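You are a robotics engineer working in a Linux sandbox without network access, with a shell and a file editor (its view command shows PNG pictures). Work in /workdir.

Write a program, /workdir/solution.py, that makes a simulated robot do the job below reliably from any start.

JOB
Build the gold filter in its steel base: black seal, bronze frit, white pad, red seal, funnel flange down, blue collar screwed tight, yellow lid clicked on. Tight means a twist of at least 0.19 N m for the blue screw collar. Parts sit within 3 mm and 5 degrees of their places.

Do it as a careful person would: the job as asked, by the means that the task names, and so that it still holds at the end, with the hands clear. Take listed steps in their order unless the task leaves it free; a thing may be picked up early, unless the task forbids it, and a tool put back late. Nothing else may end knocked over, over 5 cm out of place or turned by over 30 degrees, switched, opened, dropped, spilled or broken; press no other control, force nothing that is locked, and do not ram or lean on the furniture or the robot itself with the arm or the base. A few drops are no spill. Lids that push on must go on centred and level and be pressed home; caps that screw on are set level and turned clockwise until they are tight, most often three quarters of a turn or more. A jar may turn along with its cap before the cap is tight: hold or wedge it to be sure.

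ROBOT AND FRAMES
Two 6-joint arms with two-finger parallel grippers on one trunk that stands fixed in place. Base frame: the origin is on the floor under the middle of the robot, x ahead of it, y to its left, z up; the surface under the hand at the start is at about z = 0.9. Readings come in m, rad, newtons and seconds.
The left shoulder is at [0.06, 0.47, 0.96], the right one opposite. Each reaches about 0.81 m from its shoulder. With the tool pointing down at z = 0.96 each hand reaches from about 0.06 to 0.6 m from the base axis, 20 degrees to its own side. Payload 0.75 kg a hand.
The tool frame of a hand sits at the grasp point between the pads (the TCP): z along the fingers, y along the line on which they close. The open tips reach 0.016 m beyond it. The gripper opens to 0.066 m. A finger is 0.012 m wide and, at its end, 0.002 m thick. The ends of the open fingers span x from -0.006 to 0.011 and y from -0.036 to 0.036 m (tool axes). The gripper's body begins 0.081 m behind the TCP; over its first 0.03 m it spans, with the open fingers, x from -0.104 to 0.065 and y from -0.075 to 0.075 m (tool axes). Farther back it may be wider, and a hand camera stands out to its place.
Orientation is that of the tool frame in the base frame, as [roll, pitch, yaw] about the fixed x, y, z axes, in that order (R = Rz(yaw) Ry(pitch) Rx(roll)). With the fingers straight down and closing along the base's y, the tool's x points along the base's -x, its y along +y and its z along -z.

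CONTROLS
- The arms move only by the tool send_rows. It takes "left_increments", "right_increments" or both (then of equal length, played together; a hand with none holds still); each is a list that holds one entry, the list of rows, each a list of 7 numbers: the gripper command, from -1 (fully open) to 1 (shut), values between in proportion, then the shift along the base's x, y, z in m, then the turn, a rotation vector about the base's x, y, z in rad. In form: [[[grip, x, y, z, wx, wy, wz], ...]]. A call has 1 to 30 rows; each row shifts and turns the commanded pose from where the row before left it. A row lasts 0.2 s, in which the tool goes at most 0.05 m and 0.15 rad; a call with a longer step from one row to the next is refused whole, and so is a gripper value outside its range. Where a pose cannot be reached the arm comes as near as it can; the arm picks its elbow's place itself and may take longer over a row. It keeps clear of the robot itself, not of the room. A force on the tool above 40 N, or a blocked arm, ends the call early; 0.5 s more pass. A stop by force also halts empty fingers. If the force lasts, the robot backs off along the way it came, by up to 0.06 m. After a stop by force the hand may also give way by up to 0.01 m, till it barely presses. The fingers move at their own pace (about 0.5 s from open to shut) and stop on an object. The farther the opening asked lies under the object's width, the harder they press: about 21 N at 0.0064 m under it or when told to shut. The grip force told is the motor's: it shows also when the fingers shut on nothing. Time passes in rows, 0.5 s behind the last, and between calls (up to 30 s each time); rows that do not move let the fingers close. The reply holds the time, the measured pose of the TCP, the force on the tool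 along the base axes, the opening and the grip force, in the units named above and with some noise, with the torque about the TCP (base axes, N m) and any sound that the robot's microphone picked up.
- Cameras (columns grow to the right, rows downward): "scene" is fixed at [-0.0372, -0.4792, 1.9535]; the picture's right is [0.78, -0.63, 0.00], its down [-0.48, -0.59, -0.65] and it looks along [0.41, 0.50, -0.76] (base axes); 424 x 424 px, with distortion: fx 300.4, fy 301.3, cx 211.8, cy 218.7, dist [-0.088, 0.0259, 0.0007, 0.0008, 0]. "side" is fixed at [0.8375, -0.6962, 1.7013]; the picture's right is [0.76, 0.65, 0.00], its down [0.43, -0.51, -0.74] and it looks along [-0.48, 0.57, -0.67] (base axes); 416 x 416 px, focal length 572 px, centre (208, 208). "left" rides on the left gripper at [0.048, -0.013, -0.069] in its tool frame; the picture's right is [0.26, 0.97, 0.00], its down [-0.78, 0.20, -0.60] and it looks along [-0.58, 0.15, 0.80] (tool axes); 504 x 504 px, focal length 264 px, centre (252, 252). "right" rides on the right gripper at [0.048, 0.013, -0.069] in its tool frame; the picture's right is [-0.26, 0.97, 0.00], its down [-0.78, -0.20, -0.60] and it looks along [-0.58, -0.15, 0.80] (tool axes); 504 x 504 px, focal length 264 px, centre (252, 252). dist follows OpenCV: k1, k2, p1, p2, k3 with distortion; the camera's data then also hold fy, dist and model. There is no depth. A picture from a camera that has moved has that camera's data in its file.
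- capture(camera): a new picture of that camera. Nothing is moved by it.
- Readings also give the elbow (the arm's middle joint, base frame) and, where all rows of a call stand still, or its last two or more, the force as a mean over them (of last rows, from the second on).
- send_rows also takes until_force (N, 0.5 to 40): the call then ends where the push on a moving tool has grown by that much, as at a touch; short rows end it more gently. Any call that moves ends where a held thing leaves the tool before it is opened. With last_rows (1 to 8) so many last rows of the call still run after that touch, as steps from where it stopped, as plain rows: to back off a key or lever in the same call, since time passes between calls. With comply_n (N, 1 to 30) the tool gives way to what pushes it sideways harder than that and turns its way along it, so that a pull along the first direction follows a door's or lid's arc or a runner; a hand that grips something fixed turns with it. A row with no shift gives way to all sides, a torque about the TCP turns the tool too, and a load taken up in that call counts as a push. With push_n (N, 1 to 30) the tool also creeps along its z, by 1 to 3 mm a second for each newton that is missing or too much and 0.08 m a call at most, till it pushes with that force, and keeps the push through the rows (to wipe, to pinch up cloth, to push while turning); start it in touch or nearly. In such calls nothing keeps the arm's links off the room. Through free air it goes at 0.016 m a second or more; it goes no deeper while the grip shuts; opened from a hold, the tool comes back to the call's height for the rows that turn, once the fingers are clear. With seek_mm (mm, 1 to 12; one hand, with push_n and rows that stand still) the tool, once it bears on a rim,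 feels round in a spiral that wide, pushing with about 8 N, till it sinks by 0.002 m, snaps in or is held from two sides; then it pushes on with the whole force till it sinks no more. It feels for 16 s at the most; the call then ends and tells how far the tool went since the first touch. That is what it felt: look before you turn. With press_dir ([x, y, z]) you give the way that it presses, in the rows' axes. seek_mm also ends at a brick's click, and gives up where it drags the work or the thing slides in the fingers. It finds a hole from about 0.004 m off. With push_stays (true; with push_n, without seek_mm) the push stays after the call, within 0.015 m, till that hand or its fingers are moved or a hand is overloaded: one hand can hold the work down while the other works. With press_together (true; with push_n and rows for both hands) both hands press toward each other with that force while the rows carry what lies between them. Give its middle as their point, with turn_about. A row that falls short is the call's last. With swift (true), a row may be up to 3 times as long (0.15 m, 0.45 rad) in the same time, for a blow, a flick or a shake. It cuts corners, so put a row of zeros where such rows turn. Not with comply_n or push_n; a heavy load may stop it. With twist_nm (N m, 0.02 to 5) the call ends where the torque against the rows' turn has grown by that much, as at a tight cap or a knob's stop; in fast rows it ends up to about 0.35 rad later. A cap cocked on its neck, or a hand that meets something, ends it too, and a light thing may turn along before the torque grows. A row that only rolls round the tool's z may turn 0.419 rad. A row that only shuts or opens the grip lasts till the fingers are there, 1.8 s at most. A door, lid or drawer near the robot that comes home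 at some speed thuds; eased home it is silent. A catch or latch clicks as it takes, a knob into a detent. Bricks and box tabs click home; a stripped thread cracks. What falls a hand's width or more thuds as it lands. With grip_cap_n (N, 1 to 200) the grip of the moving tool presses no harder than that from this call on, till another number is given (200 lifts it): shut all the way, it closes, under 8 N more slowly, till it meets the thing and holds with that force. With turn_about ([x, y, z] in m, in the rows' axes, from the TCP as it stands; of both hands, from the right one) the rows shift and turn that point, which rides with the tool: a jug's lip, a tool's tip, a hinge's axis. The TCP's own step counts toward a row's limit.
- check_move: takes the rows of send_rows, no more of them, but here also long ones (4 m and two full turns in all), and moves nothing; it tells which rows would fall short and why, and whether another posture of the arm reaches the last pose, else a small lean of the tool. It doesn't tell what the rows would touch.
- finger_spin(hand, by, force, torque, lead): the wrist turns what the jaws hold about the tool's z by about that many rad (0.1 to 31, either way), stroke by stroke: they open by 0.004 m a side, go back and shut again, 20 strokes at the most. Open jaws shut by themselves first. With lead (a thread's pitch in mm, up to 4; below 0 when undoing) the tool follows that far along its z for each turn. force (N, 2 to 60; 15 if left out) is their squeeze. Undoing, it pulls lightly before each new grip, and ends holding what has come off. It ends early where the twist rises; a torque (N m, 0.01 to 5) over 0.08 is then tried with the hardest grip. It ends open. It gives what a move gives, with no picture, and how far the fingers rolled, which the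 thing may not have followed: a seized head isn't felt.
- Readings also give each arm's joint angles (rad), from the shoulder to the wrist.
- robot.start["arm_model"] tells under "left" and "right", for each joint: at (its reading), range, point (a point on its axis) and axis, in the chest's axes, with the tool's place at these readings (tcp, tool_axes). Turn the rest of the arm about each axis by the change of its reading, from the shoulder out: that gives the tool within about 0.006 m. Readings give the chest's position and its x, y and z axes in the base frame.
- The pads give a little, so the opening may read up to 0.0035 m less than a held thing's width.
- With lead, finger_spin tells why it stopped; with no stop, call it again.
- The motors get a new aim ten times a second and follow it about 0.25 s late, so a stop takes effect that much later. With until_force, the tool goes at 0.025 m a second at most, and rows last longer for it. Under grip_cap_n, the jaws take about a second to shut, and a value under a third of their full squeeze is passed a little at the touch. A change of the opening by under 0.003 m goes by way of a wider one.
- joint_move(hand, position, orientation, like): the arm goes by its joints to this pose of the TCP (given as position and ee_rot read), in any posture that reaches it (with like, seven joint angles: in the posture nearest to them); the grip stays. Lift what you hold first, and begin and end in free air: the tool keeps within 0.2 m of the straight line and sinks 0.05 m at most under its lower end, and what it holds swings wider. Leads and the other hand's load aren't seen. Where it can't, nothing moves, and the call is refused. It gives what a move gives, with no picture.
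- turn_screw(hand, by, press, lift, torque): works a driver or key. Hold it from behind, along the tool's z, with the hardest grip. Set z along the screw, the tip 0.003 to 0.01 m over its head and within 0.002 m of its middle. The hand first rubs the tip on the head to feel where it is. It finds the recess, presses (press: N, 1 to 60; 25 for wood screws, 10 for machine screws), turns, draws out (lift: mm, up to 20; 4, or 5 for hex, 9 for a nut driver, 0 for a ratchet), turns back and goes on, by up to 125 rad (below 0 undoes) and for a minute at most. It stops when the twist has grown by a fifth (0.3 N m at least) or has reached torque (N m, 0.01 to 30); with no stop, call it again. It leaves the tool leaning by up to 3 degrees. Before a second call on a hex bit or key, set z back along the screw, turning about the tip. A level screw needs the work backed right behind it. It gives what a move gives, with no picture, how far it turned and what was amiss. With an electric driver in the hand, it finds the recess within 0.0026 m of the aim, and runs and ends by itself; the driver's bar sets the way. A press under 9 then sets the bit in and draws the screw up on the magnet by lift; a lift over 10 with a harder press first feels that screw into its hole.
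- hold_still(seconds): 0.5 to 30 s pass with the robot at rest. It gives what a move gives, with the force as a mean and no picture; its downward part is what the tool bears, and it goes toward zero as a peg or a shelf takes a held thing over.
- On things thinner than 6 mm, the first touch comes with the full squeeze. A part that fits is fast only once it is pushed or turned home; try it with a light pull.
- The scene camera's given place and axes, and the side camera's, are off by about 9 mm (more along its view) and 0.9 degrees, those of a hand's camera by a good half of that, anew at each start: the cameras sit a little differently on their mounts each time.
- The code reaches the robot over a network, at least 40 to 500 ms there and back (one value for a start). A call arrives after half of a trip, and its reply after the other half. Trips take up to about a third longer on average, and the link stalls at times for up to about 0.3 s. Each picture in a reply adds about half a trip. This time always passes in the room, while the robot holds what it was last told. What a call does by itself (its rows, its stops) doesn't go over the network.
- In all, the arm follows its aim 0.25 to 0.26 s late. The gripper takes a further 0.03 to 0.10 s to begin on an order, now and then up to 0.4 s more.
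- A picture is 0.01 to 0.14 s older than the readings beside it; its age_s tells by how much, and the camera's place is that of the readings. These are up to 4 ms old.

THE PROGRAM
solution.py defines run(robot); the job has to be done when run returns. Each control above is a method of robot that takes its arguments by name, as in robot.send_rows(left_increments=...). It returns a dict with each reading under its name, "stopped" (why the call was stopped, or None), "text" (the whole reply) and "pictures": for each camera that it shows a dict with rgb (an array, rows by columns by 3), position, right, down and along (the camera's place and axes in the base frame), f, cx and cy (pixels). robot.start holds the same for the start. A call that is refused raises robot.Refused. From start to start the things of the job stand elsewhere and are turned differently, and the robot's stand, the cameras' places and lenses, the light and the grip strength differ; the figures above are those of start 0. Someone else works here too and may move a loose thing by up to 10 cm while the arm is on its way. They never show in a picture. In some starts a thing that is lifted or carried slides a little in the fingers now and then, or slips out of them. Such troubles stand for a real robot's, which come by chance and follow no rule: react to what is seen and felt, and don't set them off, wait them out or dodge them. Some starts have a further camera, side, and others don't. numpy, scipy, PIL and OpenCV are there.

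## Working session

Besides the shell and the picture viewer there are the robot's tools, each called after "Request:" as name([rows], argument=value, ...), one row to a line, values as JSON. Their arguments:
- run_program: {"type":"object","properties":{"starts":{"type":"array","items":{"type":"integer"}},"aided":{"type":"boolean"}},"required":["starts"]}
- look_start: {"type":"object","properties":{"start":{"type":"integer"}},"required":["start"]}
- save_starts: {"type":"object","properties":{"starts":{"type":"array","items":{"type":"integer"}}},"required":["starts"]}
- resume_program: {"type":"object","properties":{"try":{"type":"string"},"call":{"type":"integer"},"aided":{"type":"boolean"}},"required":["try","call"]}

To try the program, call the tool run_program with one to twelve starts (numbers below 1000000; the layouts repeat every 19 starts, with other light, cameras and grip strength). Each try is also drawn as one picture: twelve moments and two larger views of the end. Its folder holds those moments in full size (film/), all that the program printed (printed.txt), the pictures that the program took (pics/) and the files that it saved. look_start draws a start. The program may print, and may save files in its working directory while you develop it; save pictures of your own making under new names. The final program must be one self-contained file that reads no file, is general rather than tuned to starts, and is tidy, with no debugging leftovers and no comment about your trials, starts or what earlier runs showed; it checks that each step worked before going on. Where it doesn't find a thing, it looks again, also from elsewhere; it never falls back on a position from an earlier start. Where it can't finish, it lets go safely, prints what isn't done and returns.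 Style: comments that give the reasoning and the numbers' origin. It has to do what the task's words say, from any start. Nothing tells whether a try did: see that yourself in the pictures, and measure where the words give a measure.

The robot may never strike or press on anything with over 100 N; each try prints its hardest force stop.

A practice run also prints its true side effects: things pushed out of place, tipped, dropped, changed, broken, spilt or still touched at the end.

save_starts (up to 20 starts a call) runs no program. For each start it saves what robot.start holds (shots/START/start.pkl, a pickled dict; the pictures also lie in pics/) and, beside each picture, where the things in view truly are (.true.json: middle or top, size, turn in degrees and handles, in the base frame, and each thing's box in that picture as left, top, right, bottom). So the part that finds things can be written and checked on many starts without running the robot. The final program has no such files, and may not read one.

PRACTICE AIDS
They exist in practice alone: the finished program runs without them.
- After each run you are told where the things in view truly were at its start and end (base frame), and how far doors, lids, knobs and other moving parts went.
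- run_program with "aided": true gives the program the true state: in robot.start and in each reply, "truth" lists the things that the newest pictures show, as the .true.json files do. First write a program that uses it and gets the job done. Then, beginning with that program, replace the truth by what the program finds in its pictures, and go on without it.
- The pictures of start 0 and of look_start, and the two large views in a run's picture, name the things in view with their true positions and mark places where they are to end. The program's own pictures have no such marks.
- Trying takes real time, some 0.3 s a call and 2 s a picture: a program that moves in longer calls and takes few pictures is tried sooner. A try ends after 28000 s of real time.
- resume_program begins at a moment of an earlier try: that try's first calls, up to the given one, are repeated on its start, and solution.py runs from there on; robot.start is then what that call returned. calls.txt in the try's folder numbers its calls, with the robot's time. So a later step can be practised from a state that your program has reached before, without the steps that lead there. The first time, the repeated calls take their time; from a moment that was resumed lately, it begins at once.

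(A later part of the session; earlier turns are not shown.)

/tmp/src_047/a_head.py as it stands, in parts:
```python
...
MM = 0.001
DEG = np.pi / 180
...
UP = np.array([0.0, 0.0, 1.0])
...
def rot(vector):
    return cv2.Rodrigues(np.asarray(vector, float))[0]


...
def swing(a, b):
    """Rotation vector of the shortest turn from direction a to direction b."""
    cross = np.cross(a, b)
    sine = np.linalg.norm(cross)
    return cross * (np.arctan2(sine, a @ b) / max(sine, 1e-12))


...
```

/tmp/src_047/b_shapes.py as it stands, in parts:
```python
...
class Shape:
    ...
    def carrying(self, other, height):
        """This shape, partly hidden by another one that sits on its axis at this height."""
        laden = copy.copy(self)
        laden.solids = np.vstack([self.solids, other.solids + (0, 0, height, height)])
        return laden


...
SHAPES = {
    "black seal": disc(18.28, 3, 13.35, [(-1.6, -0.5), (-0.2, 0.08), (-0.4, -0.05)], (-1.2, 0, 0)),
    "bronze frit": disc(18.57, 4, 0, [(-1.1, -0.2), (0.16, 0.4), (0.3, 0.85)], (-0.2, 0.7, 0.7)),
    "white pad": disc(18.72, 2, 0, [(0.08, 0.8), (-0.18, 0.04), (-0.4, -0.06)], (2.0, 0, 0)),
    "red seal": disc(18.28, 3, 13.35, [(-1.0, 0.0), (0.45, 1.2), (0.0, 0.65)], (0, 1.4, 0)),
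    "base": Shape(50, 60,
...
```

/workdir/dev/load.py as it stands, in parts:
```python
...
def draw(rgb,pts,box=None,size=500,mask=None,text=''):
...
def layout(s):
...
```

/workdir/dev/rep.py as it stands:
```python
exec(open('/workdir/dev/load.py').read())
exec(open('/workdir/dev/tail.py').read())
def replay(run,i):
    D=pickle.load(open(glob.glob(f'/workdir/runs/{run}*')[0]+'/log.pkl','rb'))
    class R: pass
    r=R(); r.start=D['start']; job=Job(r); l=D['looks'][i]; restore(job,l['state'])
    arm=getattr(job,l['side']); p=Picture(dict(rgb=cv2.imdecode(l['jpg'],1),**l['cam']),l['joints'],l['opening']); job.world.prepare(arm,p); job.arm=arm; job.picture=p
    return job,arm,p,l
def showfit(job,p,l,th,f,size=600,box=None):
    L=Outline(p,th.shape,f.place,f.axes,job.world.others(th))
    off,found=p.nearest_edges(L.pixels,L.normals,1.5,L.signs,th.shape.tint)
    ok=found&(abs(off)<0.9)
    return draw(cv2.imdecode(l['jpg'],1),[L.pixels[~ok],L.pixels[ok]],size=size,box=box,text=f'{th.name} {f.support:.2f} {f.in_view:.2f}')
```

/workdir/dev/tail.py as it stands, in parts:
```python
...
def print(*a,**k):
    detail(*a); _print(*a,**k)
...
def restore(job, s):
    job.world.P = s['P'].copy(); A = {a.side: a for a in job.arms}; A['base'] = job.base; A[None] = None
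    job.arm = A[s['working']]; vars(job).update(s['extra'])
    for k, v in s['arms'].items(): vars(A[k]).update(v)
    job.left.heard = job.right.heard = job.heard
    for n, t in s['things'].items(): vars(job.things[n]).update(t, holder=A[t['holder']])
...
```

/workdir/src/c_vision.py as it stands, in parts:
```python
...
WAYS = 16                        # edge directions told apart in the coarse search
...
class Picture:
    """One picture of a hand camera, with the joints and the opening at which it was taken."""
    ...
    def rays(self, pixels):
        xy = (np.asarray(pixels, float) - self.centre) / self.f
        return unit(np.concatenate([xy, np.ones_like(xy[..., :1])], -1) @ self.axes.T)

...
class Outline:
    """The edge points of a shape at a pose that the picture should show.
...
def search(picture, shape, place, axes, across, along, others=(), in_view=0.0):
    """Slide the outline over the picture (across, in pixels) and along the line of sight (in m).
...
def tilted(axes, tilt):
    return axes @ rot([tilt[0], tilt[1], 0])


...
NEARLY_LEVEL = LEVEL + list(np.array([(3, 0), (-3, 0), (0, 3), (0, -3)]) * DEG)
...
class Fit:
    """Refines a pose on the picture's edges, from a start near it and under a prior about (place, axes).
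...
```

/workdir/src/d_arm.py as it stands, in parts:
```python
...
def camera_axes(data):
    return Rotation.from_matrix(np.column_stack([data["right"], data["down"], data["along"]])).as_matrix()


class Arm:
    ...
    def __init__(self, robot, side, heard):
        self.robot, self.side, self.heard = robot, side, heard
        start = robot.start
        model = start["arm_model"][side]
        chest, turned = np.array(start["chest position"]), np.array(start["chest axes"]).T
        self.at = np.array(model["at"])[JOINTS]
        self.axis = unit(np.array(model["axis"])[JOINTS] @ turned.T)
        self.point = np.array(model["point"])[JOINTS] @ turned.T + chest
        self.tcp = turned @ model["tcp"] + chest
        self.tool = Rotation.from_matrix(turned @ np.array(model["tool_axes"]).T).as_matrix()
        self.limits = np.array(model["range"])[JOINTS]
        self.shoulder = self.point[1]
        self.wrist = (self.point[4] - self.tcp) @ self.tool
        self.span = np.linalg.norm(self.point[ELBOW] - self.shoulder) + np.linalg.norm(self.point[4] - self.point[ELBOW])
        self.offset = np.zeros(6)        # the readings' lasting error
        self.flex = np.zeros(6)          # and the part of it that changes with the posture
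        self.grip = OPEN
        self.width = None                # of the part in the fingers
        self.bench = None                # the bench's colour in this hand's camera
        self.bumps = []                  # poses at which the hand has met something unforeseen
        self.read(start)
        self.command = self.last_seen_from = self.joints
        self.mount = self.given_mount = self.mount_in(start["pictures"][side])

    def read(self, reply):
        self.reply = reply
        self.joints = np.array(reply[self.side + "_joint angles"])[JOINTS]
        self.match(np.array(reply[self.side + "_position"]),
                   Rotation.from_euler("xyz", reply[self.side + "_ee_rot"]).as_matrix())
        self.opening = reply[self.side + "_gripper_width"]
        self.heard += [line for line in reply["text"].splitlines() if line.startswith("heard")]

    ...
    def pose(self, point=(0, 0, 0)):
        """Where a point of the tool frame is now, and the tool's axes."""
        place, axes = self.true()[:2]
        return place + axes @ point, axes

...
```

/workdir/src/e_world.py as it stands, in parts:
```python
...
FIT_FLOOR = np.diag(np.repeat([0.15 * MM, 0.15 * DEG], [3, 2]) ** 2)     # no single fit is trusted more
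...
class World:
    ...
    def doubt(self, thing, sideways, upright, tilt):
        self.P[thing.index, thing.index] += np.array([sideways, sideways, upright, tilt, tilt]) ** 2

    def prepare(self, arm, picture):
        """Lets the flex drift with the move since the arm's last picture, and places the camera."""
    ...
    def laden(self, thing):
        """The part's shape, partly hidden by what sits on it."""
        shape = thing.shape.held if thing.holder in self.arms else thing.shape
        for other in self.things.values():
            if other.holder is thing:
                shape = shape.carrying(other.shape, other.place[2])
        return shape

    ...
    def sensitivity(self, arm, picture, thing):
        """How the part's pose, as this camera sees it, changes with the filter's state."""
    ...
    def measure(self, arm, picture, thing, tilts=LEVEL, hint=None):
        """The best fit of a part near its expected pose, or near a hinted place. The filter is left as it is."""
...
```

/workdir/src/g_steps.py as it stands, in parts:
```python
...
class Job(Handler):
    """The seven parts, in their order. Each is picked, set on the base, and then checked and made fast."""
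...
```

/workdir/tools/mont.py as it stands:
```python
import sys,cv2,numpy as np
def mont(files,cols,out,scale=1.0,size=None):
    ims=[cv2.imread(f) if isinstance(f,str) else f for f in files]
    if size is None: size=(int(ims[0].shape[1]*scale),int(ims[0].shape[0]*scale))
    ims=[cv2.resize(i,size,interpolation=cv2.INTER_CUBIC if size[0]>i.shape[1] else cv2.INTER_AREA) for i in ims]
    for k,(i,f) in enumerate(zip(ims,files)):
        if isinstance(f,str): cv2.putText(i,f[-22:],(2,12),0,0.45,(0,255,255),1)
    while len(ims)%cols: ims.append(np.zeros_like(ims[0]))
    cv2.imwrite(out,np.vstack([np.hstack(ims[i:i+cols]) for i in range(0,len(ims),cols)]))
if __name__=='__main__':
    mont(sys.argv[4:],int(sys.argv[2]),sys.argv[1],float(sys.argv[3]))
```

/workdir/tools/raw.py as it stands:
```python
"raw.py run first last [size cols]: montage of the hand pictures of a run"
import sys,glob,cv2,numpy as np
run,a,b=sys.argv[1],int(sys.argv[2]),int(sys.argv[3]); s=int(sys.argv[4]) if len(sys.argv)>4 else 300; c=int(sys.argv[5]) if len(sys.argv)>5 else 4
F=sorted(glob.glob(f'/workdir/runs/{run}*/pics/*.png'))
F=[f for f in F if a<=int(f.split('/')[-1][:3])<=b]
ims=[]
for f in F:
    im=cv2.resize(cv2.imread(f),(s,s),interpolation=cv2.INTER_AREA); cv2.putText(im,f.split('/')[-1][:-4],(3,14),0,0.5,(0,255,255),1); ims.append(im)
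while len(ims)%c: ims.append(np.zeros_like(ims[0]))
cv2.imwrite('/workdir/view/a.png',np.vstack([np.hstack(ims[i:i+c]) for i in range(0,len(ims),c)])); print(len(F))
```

```bash
cd /workdir; cat tools/show.py dev/z4.py; ls runs | tail -40; ls runs/047_start207; cat runs/047_start207/printed.txt; cat runs/047_start205/printed.txt
```

```text
"show.py run looks... : overlays of the fits"
exec(open('/workdir/dev/load.py').read())
import argparse
ap=argparse.ArgumentParser(); ap.add_argument('run'); ap.add_argument('looks',nargs='+'); ap.add_argument('-s',type=int,default=480); ap.add_argument('-c',type=int,default=3); ap.add_argument('-f',action='store_true'); ap.add_argument('-n',action='store_true'); ap.add_argument('-o')
a=ap.parse_args(); L=pickle.load(open(glob.glob(f'/workdir/runs/{a.run}*')[0]+'/log.pkl','rb'))['looks']; ims=[]
for w in a.looks:
    for i in (range(int(w.split(':')[0]),min(len(L),int(w.split(':')[1]))) if ':' in w else [int(w)]):
        l=L[i]; F=[f for f in l['fits'] if not a.o or a.o in f['name']]; pts=[f['pixels'] for f in F]; box=None
        if a.f or not pts: box=(252,252,504)
        elif a.n: p=np.vstack(pts); lo=p.min(0)-10; hi=p.max(0)+10; box=(*(lo+hi)/2,max(hi-lo))
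        ims.append(draw(cv2.imdecode(l['jpg'],1),[] if a.n else pts,box=box,size=a.s,text=f'L{i} '+' '.join(f"{f['name'][:5]} {f['support']:.2f}" for f in F)))
mont(ims,min(a.c,len(ims)),'/workdir/view/a.png')
def run(robot):
    "staged drops from a low lift, a little off the source"
    def body(job, px):
        rng = np.random.default_rng(int(robot.start['pictures']['left']['rgb'].sum()))
        job.survey(); carry = job.carry; done = set()
        def carry2(t, hs):
            if t.name not in done:
                done.add(t.name); arm = job.arm; a = rng.uniform(0, 6.28)
                arm.shift(np.array([np.cos(a), np.sin(a), 0]) * rng.uniform(0, 0.022) + UP * rng.uniform(-0.005, 0.025)); at = t.pose()[0]
                px.send_rows(**{arm.side + '_increments': [[[grip_for(arm.opening + 0.006), 0, 0, 0, 0, 0, 0]] * 3]})
                px.capture(camera='scene'); tt = px.truth.get(TN[t.name])
                print('DROP', t.name, at.round(2), '->', tt and (tt['centre'], tt['tilt']))
                arm.width = None; raise Setback('staged')
            return carry(t, hs)
        job.carry = carry2
        st = job.study
        def study(t, hs):
            st(t, hs); tt = px.truth.get(TN[t.name]); print('STUDY', t.name, round(angle(t.axes[:, 2], UP) / DEG), tt and tt['tilt'])
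        job.study = study
        for n in SEATS: job.install(job.things[n])
        job.finish()
    guarded(robot, body)
043_start80
043_start82
043_start83
043_start84
044_start100
044_start101
044_start102
044_start103
044_start104
044_start105
044_start106
044_start107
045_start100
045_start102
045_start103
045_start107
046_start102
046_start103
046_start104
046_start110
046_start47
046_start71
047_start200
047_start201
047_start202
047_start203
047_start204
047_start205
047_start206
047_start207
048_start203
048_start205
048_start206
048_start207
049_start102
049_start104
049_start203
049_start206
049_start68
049_start88
calls.txt
film
film.png
pics
printed.txt
solution.py
funnel: the base is not where it was; trying again
funnel: the base is not where it was; trying again
funnel: the base is not where it was; trying again
funnel: the base is not where it was; trying again
funnel: the base is not where it was; trying again
funnel: the base is not where it was; trying again
funnel: the base is not where it was; trying again
funnel: the base is not where it was; trying again
Stopped: the funnel could not be put in place. Not done: funnel, collar, lid.
black seal: the base is not where it was; trying again
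collar: turned by 726 degrees, twist 0.56 N m
lid: it slipped out of the fingers; trying again
lid: it does not go onto the funnel; trying again
lid: it does not go onto the funnel; trying again
lid: the hand is up against something; trying again
lid: the hand is up against something; trying again
lid: the hand is up against something; trying again
lid: it does not go onto the funnel; trying again
lid: the hand is up against something; trying again
Stopped: the lid could not be put in place. Not done: lid.
The hand could not be parked: the hand is up against something.
```

```bash
cd /workdir; ls runs/047_start207/pics | grep png | tr '\n' ' '; sed -n 150,200p runs/047_start207/calls.txt | cut -c1-200; python tools/raw.py 047_start207 160 184 380 4
```

```text
000_left.png 000_right.png 000_scene.png 000_side.png 005_right.png 011_left.png 014_left.png 016_left.png 020_left.png 026_left.png 030_left.png 032_left.png 035_left.png 043_left.png 045_left.png 049_left.png 051_left.png 054_left.png 059_left.png 064_left.png 068_left.png 070_left.png 074_left.png 083_left.png 087_left.png 089_left.png 091_left.png 096_left.png 101_left.png 105_left.png 107_left.png 109_left.png 115_left.png 119_left.png 121_left.png 123_left.png 128_left.png 131_left.png 135_left.png 137_left.png 143_left.png 146_left.png 150_left.png 154_right.png 156_right.png 158_right.png 162_right.png 166_right.png 168_right.png 172_left.png 176_right.png 179_left.png 183_right.png 186_left.png 190_right.png 193_left.png 197_right.png 200_left.png 204_right.png 207_left.png 211_right.png 214_left.png 218_right.png 150 246.2 s capture
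151 250.7 s send_rows
152 254.1 s send_rows
153 254.3 s capture
154 259.0 s send_rows
155 263.2 s send_rows
156 263.4 s capture
157 267.8 s send_rows
158 271.2 s send_rows
159 271.4 s capture
160 276.0 s send_rows
161 280.1 s send_rows
162 280.4 s capture
163 284.8 s send_rows
164 288.2 s send_rows
165 288.4 s capture
166 293.0 s send_rows
167 297.3 s send_rows
168 297.6 s capture
169 301.9 s send_rows
170 305.5 s send_rows
171 305.8 s capture
172 310.2 s send_rows
173 314.3 s send_rows
174 314.6 s capture
175 319.0 s send_rows
176 322.4 s send_rows
177 322.6 s capture
178 327.1 s send_rows
179 331.2 s send_rows
180 331.5 s capture
181 334.5 s send_rows
182 335.9 s send_rows
183 337.6 s send_rows
184 339.4 s send_rows
185 341.7 s send_rows
186 342.9 s send_rows
187 343.8 s send_rows
188 345.6 s send_rows
189 348.9 s send_rows
7
```

View /workdir/view/a.png

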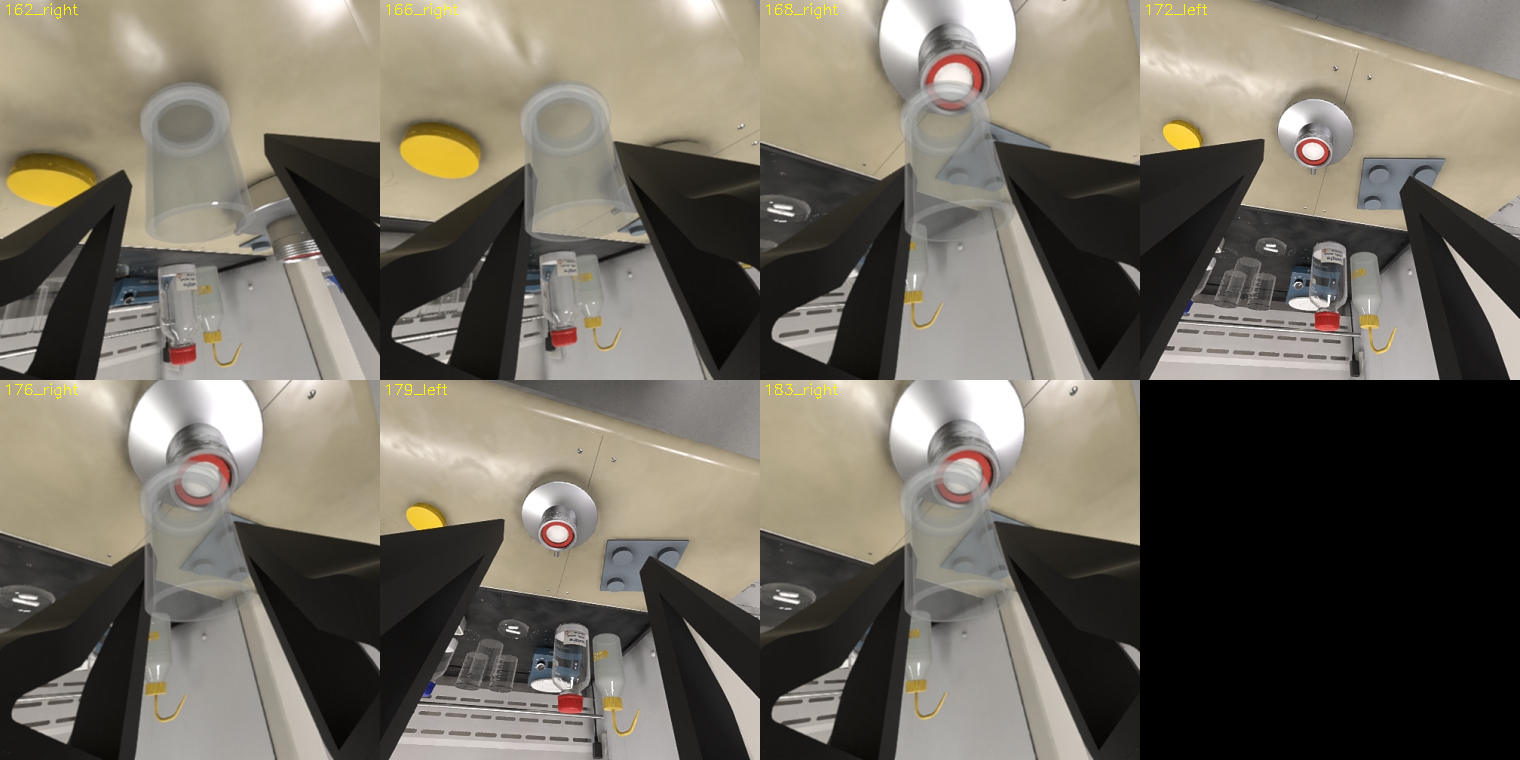

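```bash
cd /workdir; cat runs/047_start207/pics/168_right.json; echo; cat > /tmp/b207.py <<'E'
exec(open('/workdir/dev/load.py').read())
d='/workdir/runs/047_start207/pics/'
def pic(n):
    j=json.load(open(d+n+'.json')); rgb=cv2.imread(d+n+'.png')[:,:,::-1]
    p=Picture(dict(rgb=rgb,**{k:j[k] for k in('f','cx','cy')}),None,0.04)
    p.eye=np.array(j['position']); p.axes=camera_axes(j); p.raw=rgb; return p
ims=[]
for n in ['168_right','176_right','183_right','190_right','172_left','179_left']:
    p=pic(n); sh=SHAPES['base']
    px={'168':(252,45),'176':(255,80),'183':(258,65),'190':(258,65),'172':(232,172),'179':(238,175)}[n[:3]]
    ray=p.rays(px); c=p.eye+ray*(0.924-p.eye[2])/ray[2]; c[2]=0.9
    s,pl=search(p,sh,c,np.eye(3),40,0.03)
    best=None
    for t in NEARLY_LEVEL:
        f=Fit(p,sh,pl,np.eye(3),np.diag(np.repeat([5*MM,4*DEG],[3,2])**2),np.r_[0,0,0,t],(),0)
        if best is None or f.support>best.support: best=f
    f=best; print(n,round(s,2),f.place,f.axes[:,2],round(f.support,2),round(f.in_view,2),p.grain)
    L=Outline(p,sh,f.place,f.axes); ims.append(draw(p.raw,[L.pixels],size=480,text=n))
mont(ims,3,'/workdir/view/a.png')
E
python /tmp/b207.py; python - <<'E'
exec(open('/workdir/dev/load.py').read())
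print(layout(207))
E
```

```text
{"position": [0.3329, -0.0401, 1.0831], "right": [-0.6815, 0.7259, 0.0928], "down": [0.4146, 0.2784, 0.8664], "along": [0.603, 0.6289, -0.4907], "f": 263.7, "cx": 252.0, "cy": 252.0, "age_s": 0.034}
168_right 0.67 [0.3835 0.028  0.8903] [0.0211 0.0352 0.9992] 0.49 0.85 0.5751087665557861
176_right 0.71 [0.383  0.0309 0.8944] [ 0.0112 -0.0318  0.9994] 0.52 0.91 0.5829188823699951
183_right 0.66 [0.3867 0.0314 0.8925] [-0.0213  0.0507  0.9985] 0.42 0.92 0.5804532170295715
190_right 0.66 [0.3873 0.0327 0.8871] [0.0537 0.0169 0.9984] 0.43 0.93 0.5793890953063965
172_left 0.87 [0.3856 0.0443 0.9053] [-0.0059 -0.046   0.9989] 0.81 1.0 0.6179811954498291
179_left 0.88 [0.3852 0.0443 0.9053] [-0.0012 -0.0537  0.9986] 0.81 1.0 0.6163362860679626
{'base': array([0.3821, 0.0229, 0.9   ]), 'black seal': array([0.433, 0.133, 0.915]), 'bronze frit': array([0.503, 0.15 , 0.915]), 'white pad': array([0.416, 0.203, 0.915]), 'red seal': array([0.486, 0.22 , 0.915]), 'funnel': array([ 0.354, -0.117,  0.9  ]), 'collar': array([ 0.475, -0.285,  0.9  ]), 'lid': array([ 0.437, -0.162,  0.9  ])}
```

View /workdir/view/a.png

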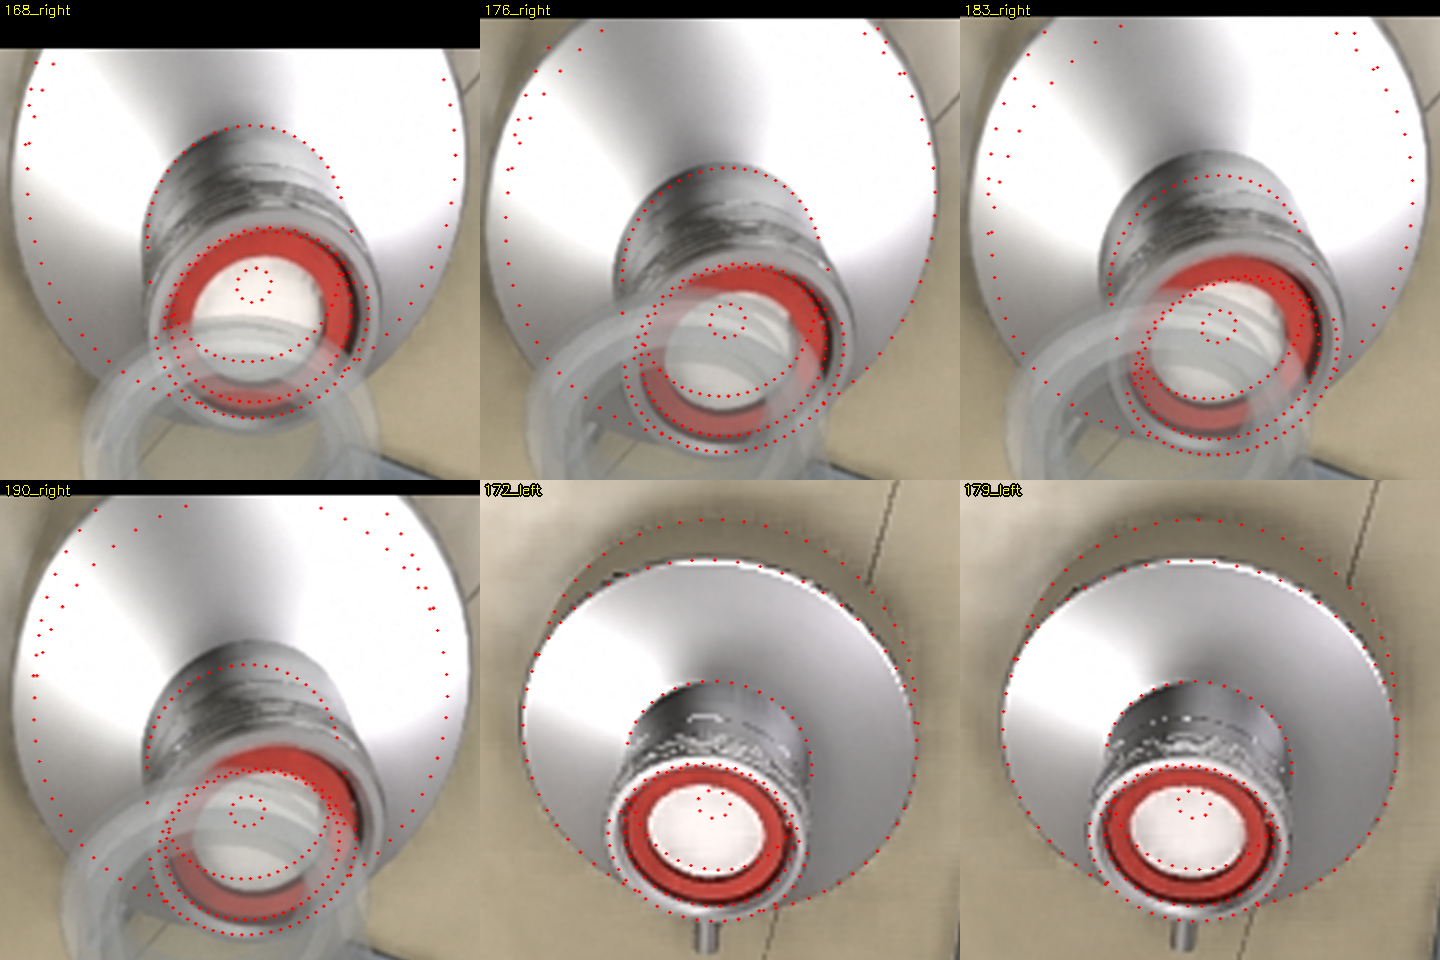

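```bash
cd /workdir; cat > /tmp/b207.py <<'E'
exec(open('/workdir/dev/load.py').read())
d='/workdir/runs/047_start207/pics/'
def pic(n):
    j=json.load(open(d+n+'.json')); rgb=cv2.imread(d+n+'.png')[:,:,::-1]
    p=Picture(dict(rgb=rgb,**{k:j[k] for k in('f','cx','cy')}),None,0.04)
    p.eye=np.array(j['position']); p.axes=camera_axes(j); p.raw=rgb; return p
ims=[]
for n in ['168_right','176_right','183_right']:
    p=pic(n); sh=SHAPES['base'].carrying(SHAPES['red seal'],0.053).carrying(SHAPES['white pad'],0.051)
    px={'168':(252,45),'176':(255,80),'183':(258,65),'190':(258,65),'172':(232,172),'179':(238,175)}[n[:3]]
    ray=p.rays(px); best=None
    for z in np.arange(0.88,0.93,0.004):
        c=p.eye+ray*(z+0.024-p.eye[2])/ray[2]; c[2]=z
        s,pl=search(p,sh,c,np.eye(3),40,0.0); b=None
        for t in NEARLY_LEVEL:
            f=Fit(p,sh,pl,np.eye(3),np.diag(np.repeat([5*MM,4*DEG],[3,2])**2),np.r_[0,0,0,t],(),0)
            if b is None or f.support>b.support: b=f
        print('  ',round(z,3),round(s,2),pl,b.place,b.axes[:,2],round(b.support,2))
        if best is None or b.support>best.support: best=b
    f=best; print(n,f.place,f.axes[:,2],round(f.support,2),round(f.in_view,2),p.grain)
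    L=Outline(p,sh,f.place,f.axes); ims.append(draw(p.raw,[L.pixels],size=480,text=n))
mont(ims,3,'/workdir/view/a.png')
E
python /tmp/b207.py
```

```text
   0.88 0.69 [0.3877 0.0321 0.8872] [0.3866 0.0318 0.8865] [0.0684 0.0194 0.9975] 0.43
   0.884 0.63 [0.3861 0.0302 0.8908] [0.384  0.0276 0.8902] [0.008  0.0444 0.999 ] 0.52
   0.888 0.56 [0.3831 0.0293 0.8943] [0.3834 0.0293 0.8963] [-0.0089 -0.0632  0.998 ] 0.57
   0.892 0.51 [0.3811 0.0255 0.897 ] [0.3822 0.029  0.8959] [ 0.0326 -0.0512  0.9982] 0.51
   0.896 0.48 [0.3786 0.0242 0.9006] [0.3804 0.0247 0.8997] [ 0.031  -0.0061  0.9995] 0.5
   0.9 0.45 [0.3773 0.0211 0.9038] [0.3768 0.0231 0.9014] [-0.0206 -0.0258  0.9995] 0.47
   0.904 0.4 [0.3758 0.0199 0.9077] [0.3778 0.022  0.907 ] [-0.0228  0.0092  0.9997] 0.52
   0.908 0.32 [0.3748 0.0172 0.9112] [0.3748 0.0173 0.912 ] [-0.0008 -0.0102  0.9999] 0.5
   0.912 0.28 [0.3715 0.0119 0.913 ] [0.3738 0.0131 0.9104] [ 0.0272 -0.0026  0.9996] 0.48
   0.916 0.26 [0.3694 0.0096 0.9164] [0.3696 0.0109 0.9148] [0.0038 0.0426 0.9991] 0.41
   0.92 0.29 [0.367  0.0087 0.9202] [0.3671 0.0085 0.9196] [0.001  0.0112 0.9999] 0.35
   0.924 0.26 [0.3646 0.0079 0.924 ] [0.3655 0.0085 0.9227] [-0.0204  0.0568  0.9982] 0.38
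   0.928 0.29 [0.3629 0.0068 0.928 ] [0.3625 0.006  0.9281] [0.0013 0.0164 0.9999] 0.36
168_right [0.3834 0.0293 0.8963] [-0.0089 -0.0632  0.998 ] 0.57 0.83 0.5751087665557861
   0.88 0.62 [0.3858 0.0343 0.8855] [0.3826 0.0325 0.8896] [ 0.0361 -0.018   0.9992] 0.53
   0.884 0.68 [0.3861 0.0322 0.8897] [0.3833 0.0293 0.8904] [0.0111 0.0305 0.9995] 0.47
   0.888 0.77 [0.3849 0.0304 0.8936] [0.3833 0.0298 0.8967] [-0.0213 -0.0158  0.9996] 0.56
   0.892 0.68 [0.3832 0.029  0.8975] [0.3829 0.0257 0.9019] [-0.0345  0.0023  0.9994] 0.86
   0.896 0.58 [0.3818 0.0286 0.902 ] [0.3829 0.0257 0.9019] [-0.0346  0.0021  0.9994] 0.86
   0.9 0.5 [0.3816 0.0268 0.9063] [0.3811 0.0266 0.905 ] [ 0.0033 -0.0468  0.9989] 0.48
   0.904 0.42 [0.3765 0.0237 0.9082] [0.3789 0.0246 0.9068] [-0.0428 -0.0555  0.9975] 0.52
   0.908 0.36 [0.3741 0.0214 0.9115] [0.3747 0.0218 0.9084] [0.0541 0.0192 0.9984] 0.52
   0.912 0.34 [0.3742 0.0155 0.9139] [0.3746 0.0163 0.9133] [0.047  0.0048 0.9989] 0.5
   0.916 0.31 [0.3843 0.0119 0.9211] [0.3837 0.012  0.9194] [ 0.0209 -0.0455  0.9987] 0.42
   0.92 0.31 [0.3817 0.0099 0.9243] [0.3804 0.0094 0.9262] [ 0.067  -0.0082  0.9977] 0.43
   0.924 0.35 [0.3848 0.0079 0.93  ] [0.3844 0.0081 0.9298] [-0.0041  0.0408  0.9992] 0.38
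   0.928 0.36 [0.3821 0.0048 0.9327] [0.3806 0.0034 0.9345] [0.0127 0.0593 0.9982] 0.45
176_right [0.3829 0.0257 0.9019] [-0.0345  0.0023  0.9994] 0.86 0.89 0.5829188823699951
   0.88 0.67 [0.3868 0.0328 0.8879] [0.3831 0.0299 0.8895] [0.0242 0.0257 0.9994] 0.47
   0.884 0.66 [0.3859 0.0313 0.8919] [0.382  0.03   0.8942] [0.0506 0.0517 0.9974] 0.56
   0.888 0.6 [0.3849 0.0313 0.8967] [0.3855 0.0321 0.8954] [-0.051  -0.0232  0.9984] 0.53
   0.892 0.52 [0.3833 0.0298 0.9005] [0.3829 0.026  0.9017] [-0.0341  0.0016  0.9994] 0.81
   0.896 0.46 [0.383  0.0281 0.9048] [0.3813 0.0265 0.9051] [ 0.0152 -0.0343  0.9993] 0.44
   0.9 0.4 [0.3765 0.0223 0.9049] [0.3778 0.0223 0.9068] [-0.0281 -0.0063  0.9996] 0.56
   0.904 0.37 [0.3752 0.0197 0.9083] [0.3774 0.0218 0.9066] [-0.0177  0.0199  0.9996] 0.5
   0.908 0.3 [0.3849 0.0172 0.9155] [0.3852 0.0169 0.9164] [ 0.0385 -0.0059  0.9992] 0.39
   0.912 0.29 [0.3845 0.0144 0.9192] [0.3837 0.015  0.9192] [ 0.0591 -0.0114  0.9982] 0.4
   0.916 0.31 [0.384  0.0117 0.9229] [0.382  0.0117 0.923 ] [0.029  0.0556 0.998 ] 0.42
   0.92 0.33 [0.3828 0.0097 0.9267] [0.381  0.0082 0.9273] [-0.0153  0.0135  0.9998] 0.42
   0.924 0.29 [0.382  0.0074 0.9304] [0.3816 0.007  0.9305] [0.001  0.0649 0.9979] 0.48
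   0.928 0.32 [0.381  0.0051 0.9342] [0.3804 0.0045 0.9328] [0.0134 0.0213 0.9997] 0.43
183_right [0.3829 0.026  0.9017] [-0.0341  0.0016  0.9994] 0.81 0.87 0.5804532170295715
```

View /workdir/view/a.png

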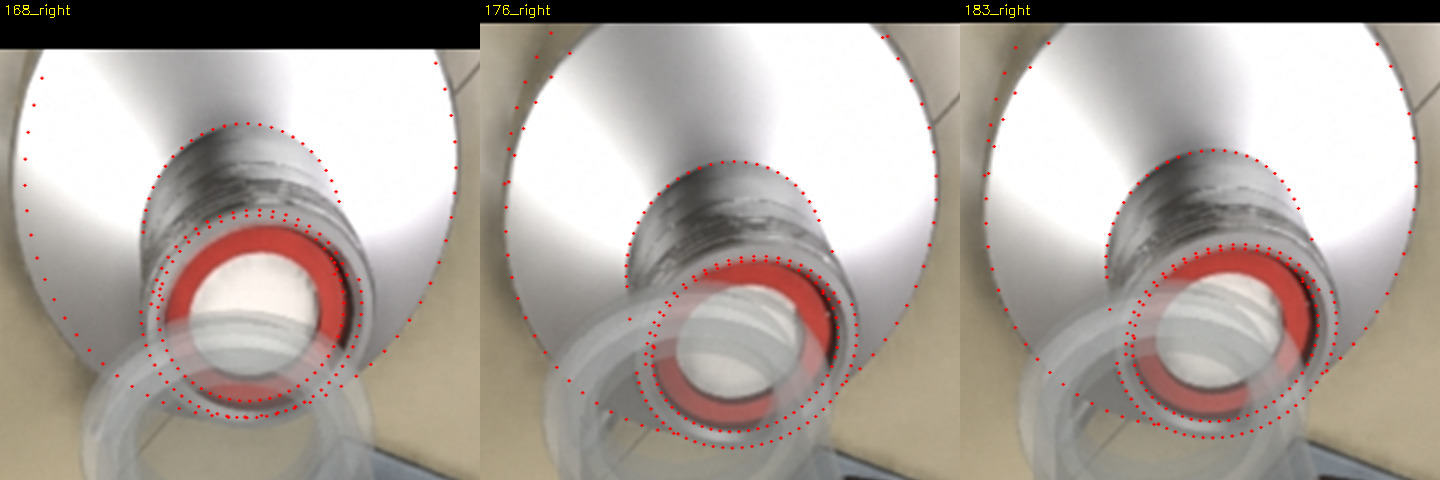

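```bash
cd /workdir; cat > dev/basebench.py <<'E'
exec(open('/workdir/dev/rep.py').read())
import os
def cases(runs,per=6):
    out=[]
    for r in runs:
        D=pickle.load(open(r+'/log.pkl','rb')); rng=np.random.default_rng(1)
        idx=[i for i,l in enumerate(D['looks']) if l['fits'] and l['fits'][0]['name']=='base' and l['fits'][0]['support']>0.66 and l['fits'][0]['in_view']>0.45 and l['state']['things']['base']['known'] and i>6]
        for i in rng.permutation(idx)[:per]: out.append((r,int(i),D['start'],D['looks'][i]))
    return out
def load(c):
    r,i,start,l=c
    class R: pass
    rr=R(); rr.start=start; job=Job(rr); restore(job,l['state'])
    arm=getattr(job,l['side']); p=Picture(dict(rgb=cv2.imdecode(l['jpg'],1),**l['cam']),l['joints'],l['opening']); job.world.prepare(arm,p); job.arm=arm; job.picture=p
    return job,arm,p,l
if __name__=='__main__':
    runs=sorted(r for r in glob.glob('/workdir/runs/04[1-9]*') if os.path.exists(r+'/log.pkl'))
    C=cases(runs); print(len(runs),len(C)); pickle.dump(C,open('/tmp/basecases.pkl','wb'))
E
python dev/basebench.py
cat > /tmp/bb.py <<'E'
__name__='x'
exec(open('/workdir/dev/basebench.py').read())
C=pickle.load(open('/tmp/basecases.pkl','rb'))
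old=Picture.edge_map
def make(sig,scale,lo=-1):
    def edge_map(self, way, tint):
        if tint: return old(self,way,tint)
        key=(way%(WAYS//2),None)
        if key not in self.maps:
            c, s = np.cos(2 * np.pi * way / WAYS).item(), np.sin(2 * np.pi * way / WAYS).item()
            du, dv = self.slope; weight = np.float32([1, 4, 4])
            st=np.sqrt((du * c + dv * s) ** 2 @ weight) - np.sqrt((dv * c - du * s) ** 2 @ weight)
            st=np.clip(st/scale,-1,1); st=st-cv2.GaussianBlur(st,(0,0),sig) if lo==0 else st
            if lo==1:
                a=np.sqrt((du * c + dv * s) ** 2 @ weight); a=a-cv2.GaussianBlur(a,(0,0),sig)
                st=np.minimum(st,np.clip(a/scale*2+0.0,0,1))
            self.maps[key]=np.pad((np.clip(st,-1,1)*100*self.free).round().astype(np.int8), self.size // 4)
        return self.maps[key]
    return edge_map
variants={'old':old,'hp3':make(3,0.035,0),'hp5':make(5,0.035,0),'ridge2':make(2,0.035,1),'ridge3':make(3,0.035,1)}
res={k:[] for k in variants}
for c in C[int(sys.argv[1])::2]:
    job,arm,p,l=load(c); b=job.base; f0=l['fits'][0]; rng=np.random.default_rng(c[1])
    for rep in range(2):
        place,axes,P=b.place.copy(),b.axes.copy(),job.world.P.copy()
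        b.place=f0['place']+rng.normal(0,1,3)*(4*MM,4*MM,2.5*MM); b.axes=tilted(f0['axes'],rng.normal(0,0.9*DEG,2)); job.world.doubt(b,5*MM,3*MM,1*DEG)
        for k,v in variants.items():
            Picture.edge_map=v; p.maps.clear(); f=job.measure(b)
            res[k].append(np.linalg.norm(f.place-f0['place'])<2.5*MM and f.support>f0['support']-0.12)
        b.place,b.axes,job.world.P=place,axes,P
print({k:(int(np.sum(v)),len(v)) for k,v in res.items()})
E
time (python /tmp/bb.py 0 & python /tmp/bb.py 1; wait)
```

```text
36 216
{'old': (176, 216), 'hp3': (176, 216), 'hp5': (178, 216), 'ridge2': (176, 216), 'ridge3': (178, 216)}
{'old': (180, 216), 'hp3': (183, 216), 'hp5': (181, 216), 'ridge2': (182, 216), 'ridge3': (188, 216)}
real	1m37.797s
user	3m6.945s
sys	0m1.537s
```

```bash
cd /workdir; cat > /tmp/bb.py <<'E'
__name__='x'
exec(open('/workdir/dev/basebench.py').read())
C=pickle.load(open('/tmp/basecases.pkl','rb'))
def scatter(job,b,n):
    w=job.world; arm,picture=job.arm,job.picture
    place,axes=b.pose(); H=w.sensitivity(arm,picture,b); S=H@w.P@H.T+FIT_FLOOR
    shape,others=w.laden(b),w.others(b); rng=np.random.default_rng(0)
    fits=[]
    for s in rng.multivariate_normal(np.zeros(5),S,n):
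        at=search(picture,shape,place+s[:3],tilted(axes,s[3:]),10,0,others)[1]
        fits.append(Fit(picture,shape,place,axes,S,np.r_[at-place,s[3:]],others,0))
    return max(fits,key=Fit.merit)
def climb(job,b,f,n):
    w=job.world; arm,picture=job.arm,job.picture
    place,axes=b.pose(); H=w.sensitivity(arm,picture,b); S=H@w.P@H.T+FIT_FLOOR
    shape,others=w.laden(b),w.others(b); rng=np.random.default_rng(0)
    for k in range(n):
        s=f.correction+0.5*rng.multivariate_normal(np.zeros(5),S)
        at=search(picture,shape,place+s[:3],tilted(axes,s[3:]),5,0,others)[1]
        f=max(f,Fit(picture,shape,place,axes,S,np.r_[at-place,s[3:]],others,0),key=Fit.merit)
    return f
variants={'old':lambda j,b:j.measure(b),'nl':lambda j,b:j.measure(b,tilts=NEARLY_LEVEL),'sc12':lambda j,b:max(j.measure(b),scatter(j,b,12),key=Fit.merit),'sc30':lambda j,b:max(j.measure(b),scatter(j,b,30),key=Fit.merit),'climb20':lambda j,b:climb(j,b,j.measure(b),20)}
res={k:[] for k in variants}; T={k:0 for k in variants}
for c in C[int(sys.argv[1])::2]:
    job,arm,p,l=load(c); b=job.base; f0=l['fits'][0]; rng=np.random.default_rng(c[1])
    for rep in range(1):
        place,axes,P=b.place.copy(),b.axes.copy(),job.world.P.copy()
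        b.place=f0['place']+rng.normal(0,1,3)*(4*MM,4*MM,2.5*MM); b.axes=tilted(f0['axes'],rng.normal(0,0.9*DEG,2)); job.world.doubt(b,5*MM,3*MM,1*DEG)
        for k,v in variants.items():
            t=time.process_time(); f=v(job,b); T[k]+=time.process_time()-t
            res[k].append(np.linalg.norm(f.place-f0['place'])<2.5*MM and f.support>f0['support']-0.12)
        if not res['sc30'][-1]: f=variants['sc30'](job,b); print(c[0][-12:],c[1],round(f0['support'],2),round(f0['in_view'],2),round(f.support,2),((f.place-f0['place'])*1000).round(1))
        b.place,b.axes,job.world.P=place,axes,P
print({k:(int(np.sum(v)),len(v),round(T[k]/len(v),2)) for k,v in res.items()})
E
time (python /tmp/bb.py 0 & python /tmp/bb.py 1; wait)
```

```text
046_start104 63 0.66 0.6 0.52 [ 0.2  1.6 -2.3]
{'old': (90, 108, 0.06), 'nl': (99, 108, 0.2), 'sc12': (102, 108, 0.19), 'sc30': (107, 108, 0.39), 'climb20': (106, 108, 0.28)}
/041_start83 63 0.83 0.5 0.58 [ 2.3 -0.5 -3. ]
/041_start85 55 0.86 0.54 0.53 [-1.2 -3.7  5.6]
/043_start47 47 0.85 0.8 0.66 [ 1.8 -1.5 -1. ]
/043_start68 13 0.86 0.82 0.49 [10.4 -9.   7.2]
/043_start83 40 0.91 0.75 0.65 [ 1.6  0.1 -2.8]
/043_start83 23 0.93 0.61 0.72 [ 0.9 -1.8 -0.2]
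/046_start71 63 0.72 0.87 0.85 [-0.8  0.4 -2.8]
{'old': (85, 108, 0.06), 'nl': (102, 108, 0.21), 'sc12': (98, 108, 0.19), 'sc30': (101, 108, 0.39), 'climb20': (105, 108, 0.28)}
real	2m11.870s
user	4m13.389s
sys	0m0.864s
```

```bash
cd /workdir; cat > /tmp/b207.py <<'E'
exec(open('/workdir/dev/load.py').read())
d='/workdir/runs/047_start207/pics/'
def pic(n):
    j=json.load(open(d+n+'.json')); rgb=cv2.imread(d+n+'.png')[:,:,::-1]
    p=Picture(dict(rgb=rgb,**{k:j[k] for k in('f','cx','cy')}),None,0.04)
    p.eye=np.array(j['position']); p.axes=camera_axes(j); p.raw=rgb; return p
old=Picture.edge_map
def make(sig,scale):
    def edge_map(self, way, tint):
        if tint: return old(self,way,tint)
        key=(way%(WAYS//2),None)
        if key not in self.maps:
            c, s = np.cos(2 * np.pi * way / WAYS).item(), np.sin(2 * np.pi * way / WAYS).item()
            du, dv = self.slope; weight = np.float32([1, 4, 4])
            st=np.sqrt((du * c + dv * s) ** 2 @ weight) - np.sqrt((dv * c - du * s) ** 2 @ weight)
            st=np.clip(st/scale,-1,1)
            a=np.sqrt((du * c + dv * s) ** 2 @ weight); a=a-cv2.GaussianBlur(a,(0,0),sig)
            st=np.minimum(st,np.clip(a/scale*2+0.0,0,1))
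            self.maps[key]=np.pad((np.clip(st,-1,1)*100*self.free).round().astype(np.int8), self.size // 4)
        return self.maps[key]
    return edge_map
T=np.array([0.3829,0.0258,0.9018]); TA=rot(swing(UP,np.array([-0.0343,0.002,0.9994])))
sh=SHAPES['base'].carrying(SHAPES['red seal'],0.053).carrying(SHAPES['white pad'],0.051)
for n in ['168_right','176_right','183_right','190_right']:
  p=pic(n)
  for em,name in ((old,'old'),(make(3,0.035),'ridge')):
    Picture.edge_map=em; p.maps.clear(); out={}
    print(n,name,'score at truth',round(search(p,sh,T,TA,2,0)[0],2),'best',search(p,sh,T,TA,20,0.015))
    for rep in range(8):
        rng=np.random.default_rng(rep); S=np.diag(np.array([4*MM,4*MM,2*MM,0.8*DEG,0.8*DEG])**2)
        e=rng.multivariate_normal(np.zeros(5),S); place,axes=T+e[:3],tilted(TA,e[3:])
        at=search(p,sh,place,axes,20,0.012)[1]
        f0=max([Fit(p,sh,place,axes,S,s,(),0) for s in (np.r_[at-place,0,0],np.zeros(5))],key=Fit.merit)
        out.setdefault('one',[]).append(f0.support)
        for v,(co,mix,sp) in dict(climb=(5,0,0.5),nocoarse=(0,0,0.5),mix=(5,1,0.5),mixno=(0,1,0.5),prior=(5,2,1),priorno=(0,2,1)).items():
            f=f0
            for k in range(30):
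                s=rng.multivariate_normal(np.zeros(5),S)
                s=s if mix==2 or (mix==1 and k%2) else f.correction+sp*s
                at=search(p,sh,place+s[:3],tilted(axes,s[3:]),co,0)[1] if co else place+s[:3]
                f=max(f,Fit(p,sh,place,axes,S,np.r_[at-place,s[3:]],(),0),key=Fit.merit)
            out.setdefault(v,[]).append(f.support)
    print('   ',{k:int((np.array(v)>0.72).sum()) for k,v in out.items()},round(max(max(v) for v in out.values()),2))
E
python /tmp/b207.py
```

```text
168_right old score at truth 0.81 best (0.8084042553191488, array([0.383 , 0.0251, 0.9015]))
    {'one': 8, 'climb': 8, 'nocoarse': 8, 'mix': 8, 'mixno': 8, 'prior': 8, 'priorno': 8} 0.86
168_right ridge score at truth 0.64 best (0.6693048128342247, array([0.3842, 0.0265, 0.9   ]))
    {'one': 8, 'climb': 8, 'nocoarse': 8, 'mix': 8, 'mixno': 8, 'prior': 8, 'priorno': 8} 0.86
176_right old score at truth 0.86 best (0.8639690721649483, array([0.3829, 0.0258, 0.9018]))
    {'one': 8, 'climb': 8, 'nocoarse': 8, 'mix': 8, 'mixno': 8, 'prior': 8, 'priorno': 8} 0.88
176_right ridge score at truth 0.74 best (0.7386082474226804, array([0.3829, 0.0258, 0.9018]))
    {'one': 8, 'climb': 8, 'nocoarse': 8, 'mix': 8, 'mixno': 8, 'prior': 8, 'priorno': 8} 0.88
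183_right old score at truth 0.84 best (0.843455497382199, array([0.3829, 0.0258, 0.9018]))
    {'one': 8, 'climb': 8, 'nocoarse': 8, 'mix': 8, 'mixno': 8, 'prior': 8, 'priorno': 8} 0.87
183_right ridge score at truth 0.72 best (0.7241884816753926, array([0.3829, 0.0258, 0.9018]))
    {'one': 8, 'climb': 8, 'nocoarse': 8, 'mix': 8, 'mixno': 8, 'prior': 8, 'priorno': 8} 0.88
190_right old score at truth 0.85 best (0.8510362694300518, array([0.3829, 0.0258, 0.9018]))
    {'one': 8, 'climb': 8, 'nocoarse': 8, 'mix': 8, 'mixno': 8, 'prior': 8, 'priorno': 8} 0.86
190_right ridge score at truth 0.68 best (0.679740932642487, array([0.3832, 0.0261, 0.902 ]))
    {'one': 8, 'climb': 8, 'nocoarse': 8, 'mix': 8, 'mixno': 8, 'prior': 8, 'priorno': 8} 0.86
```

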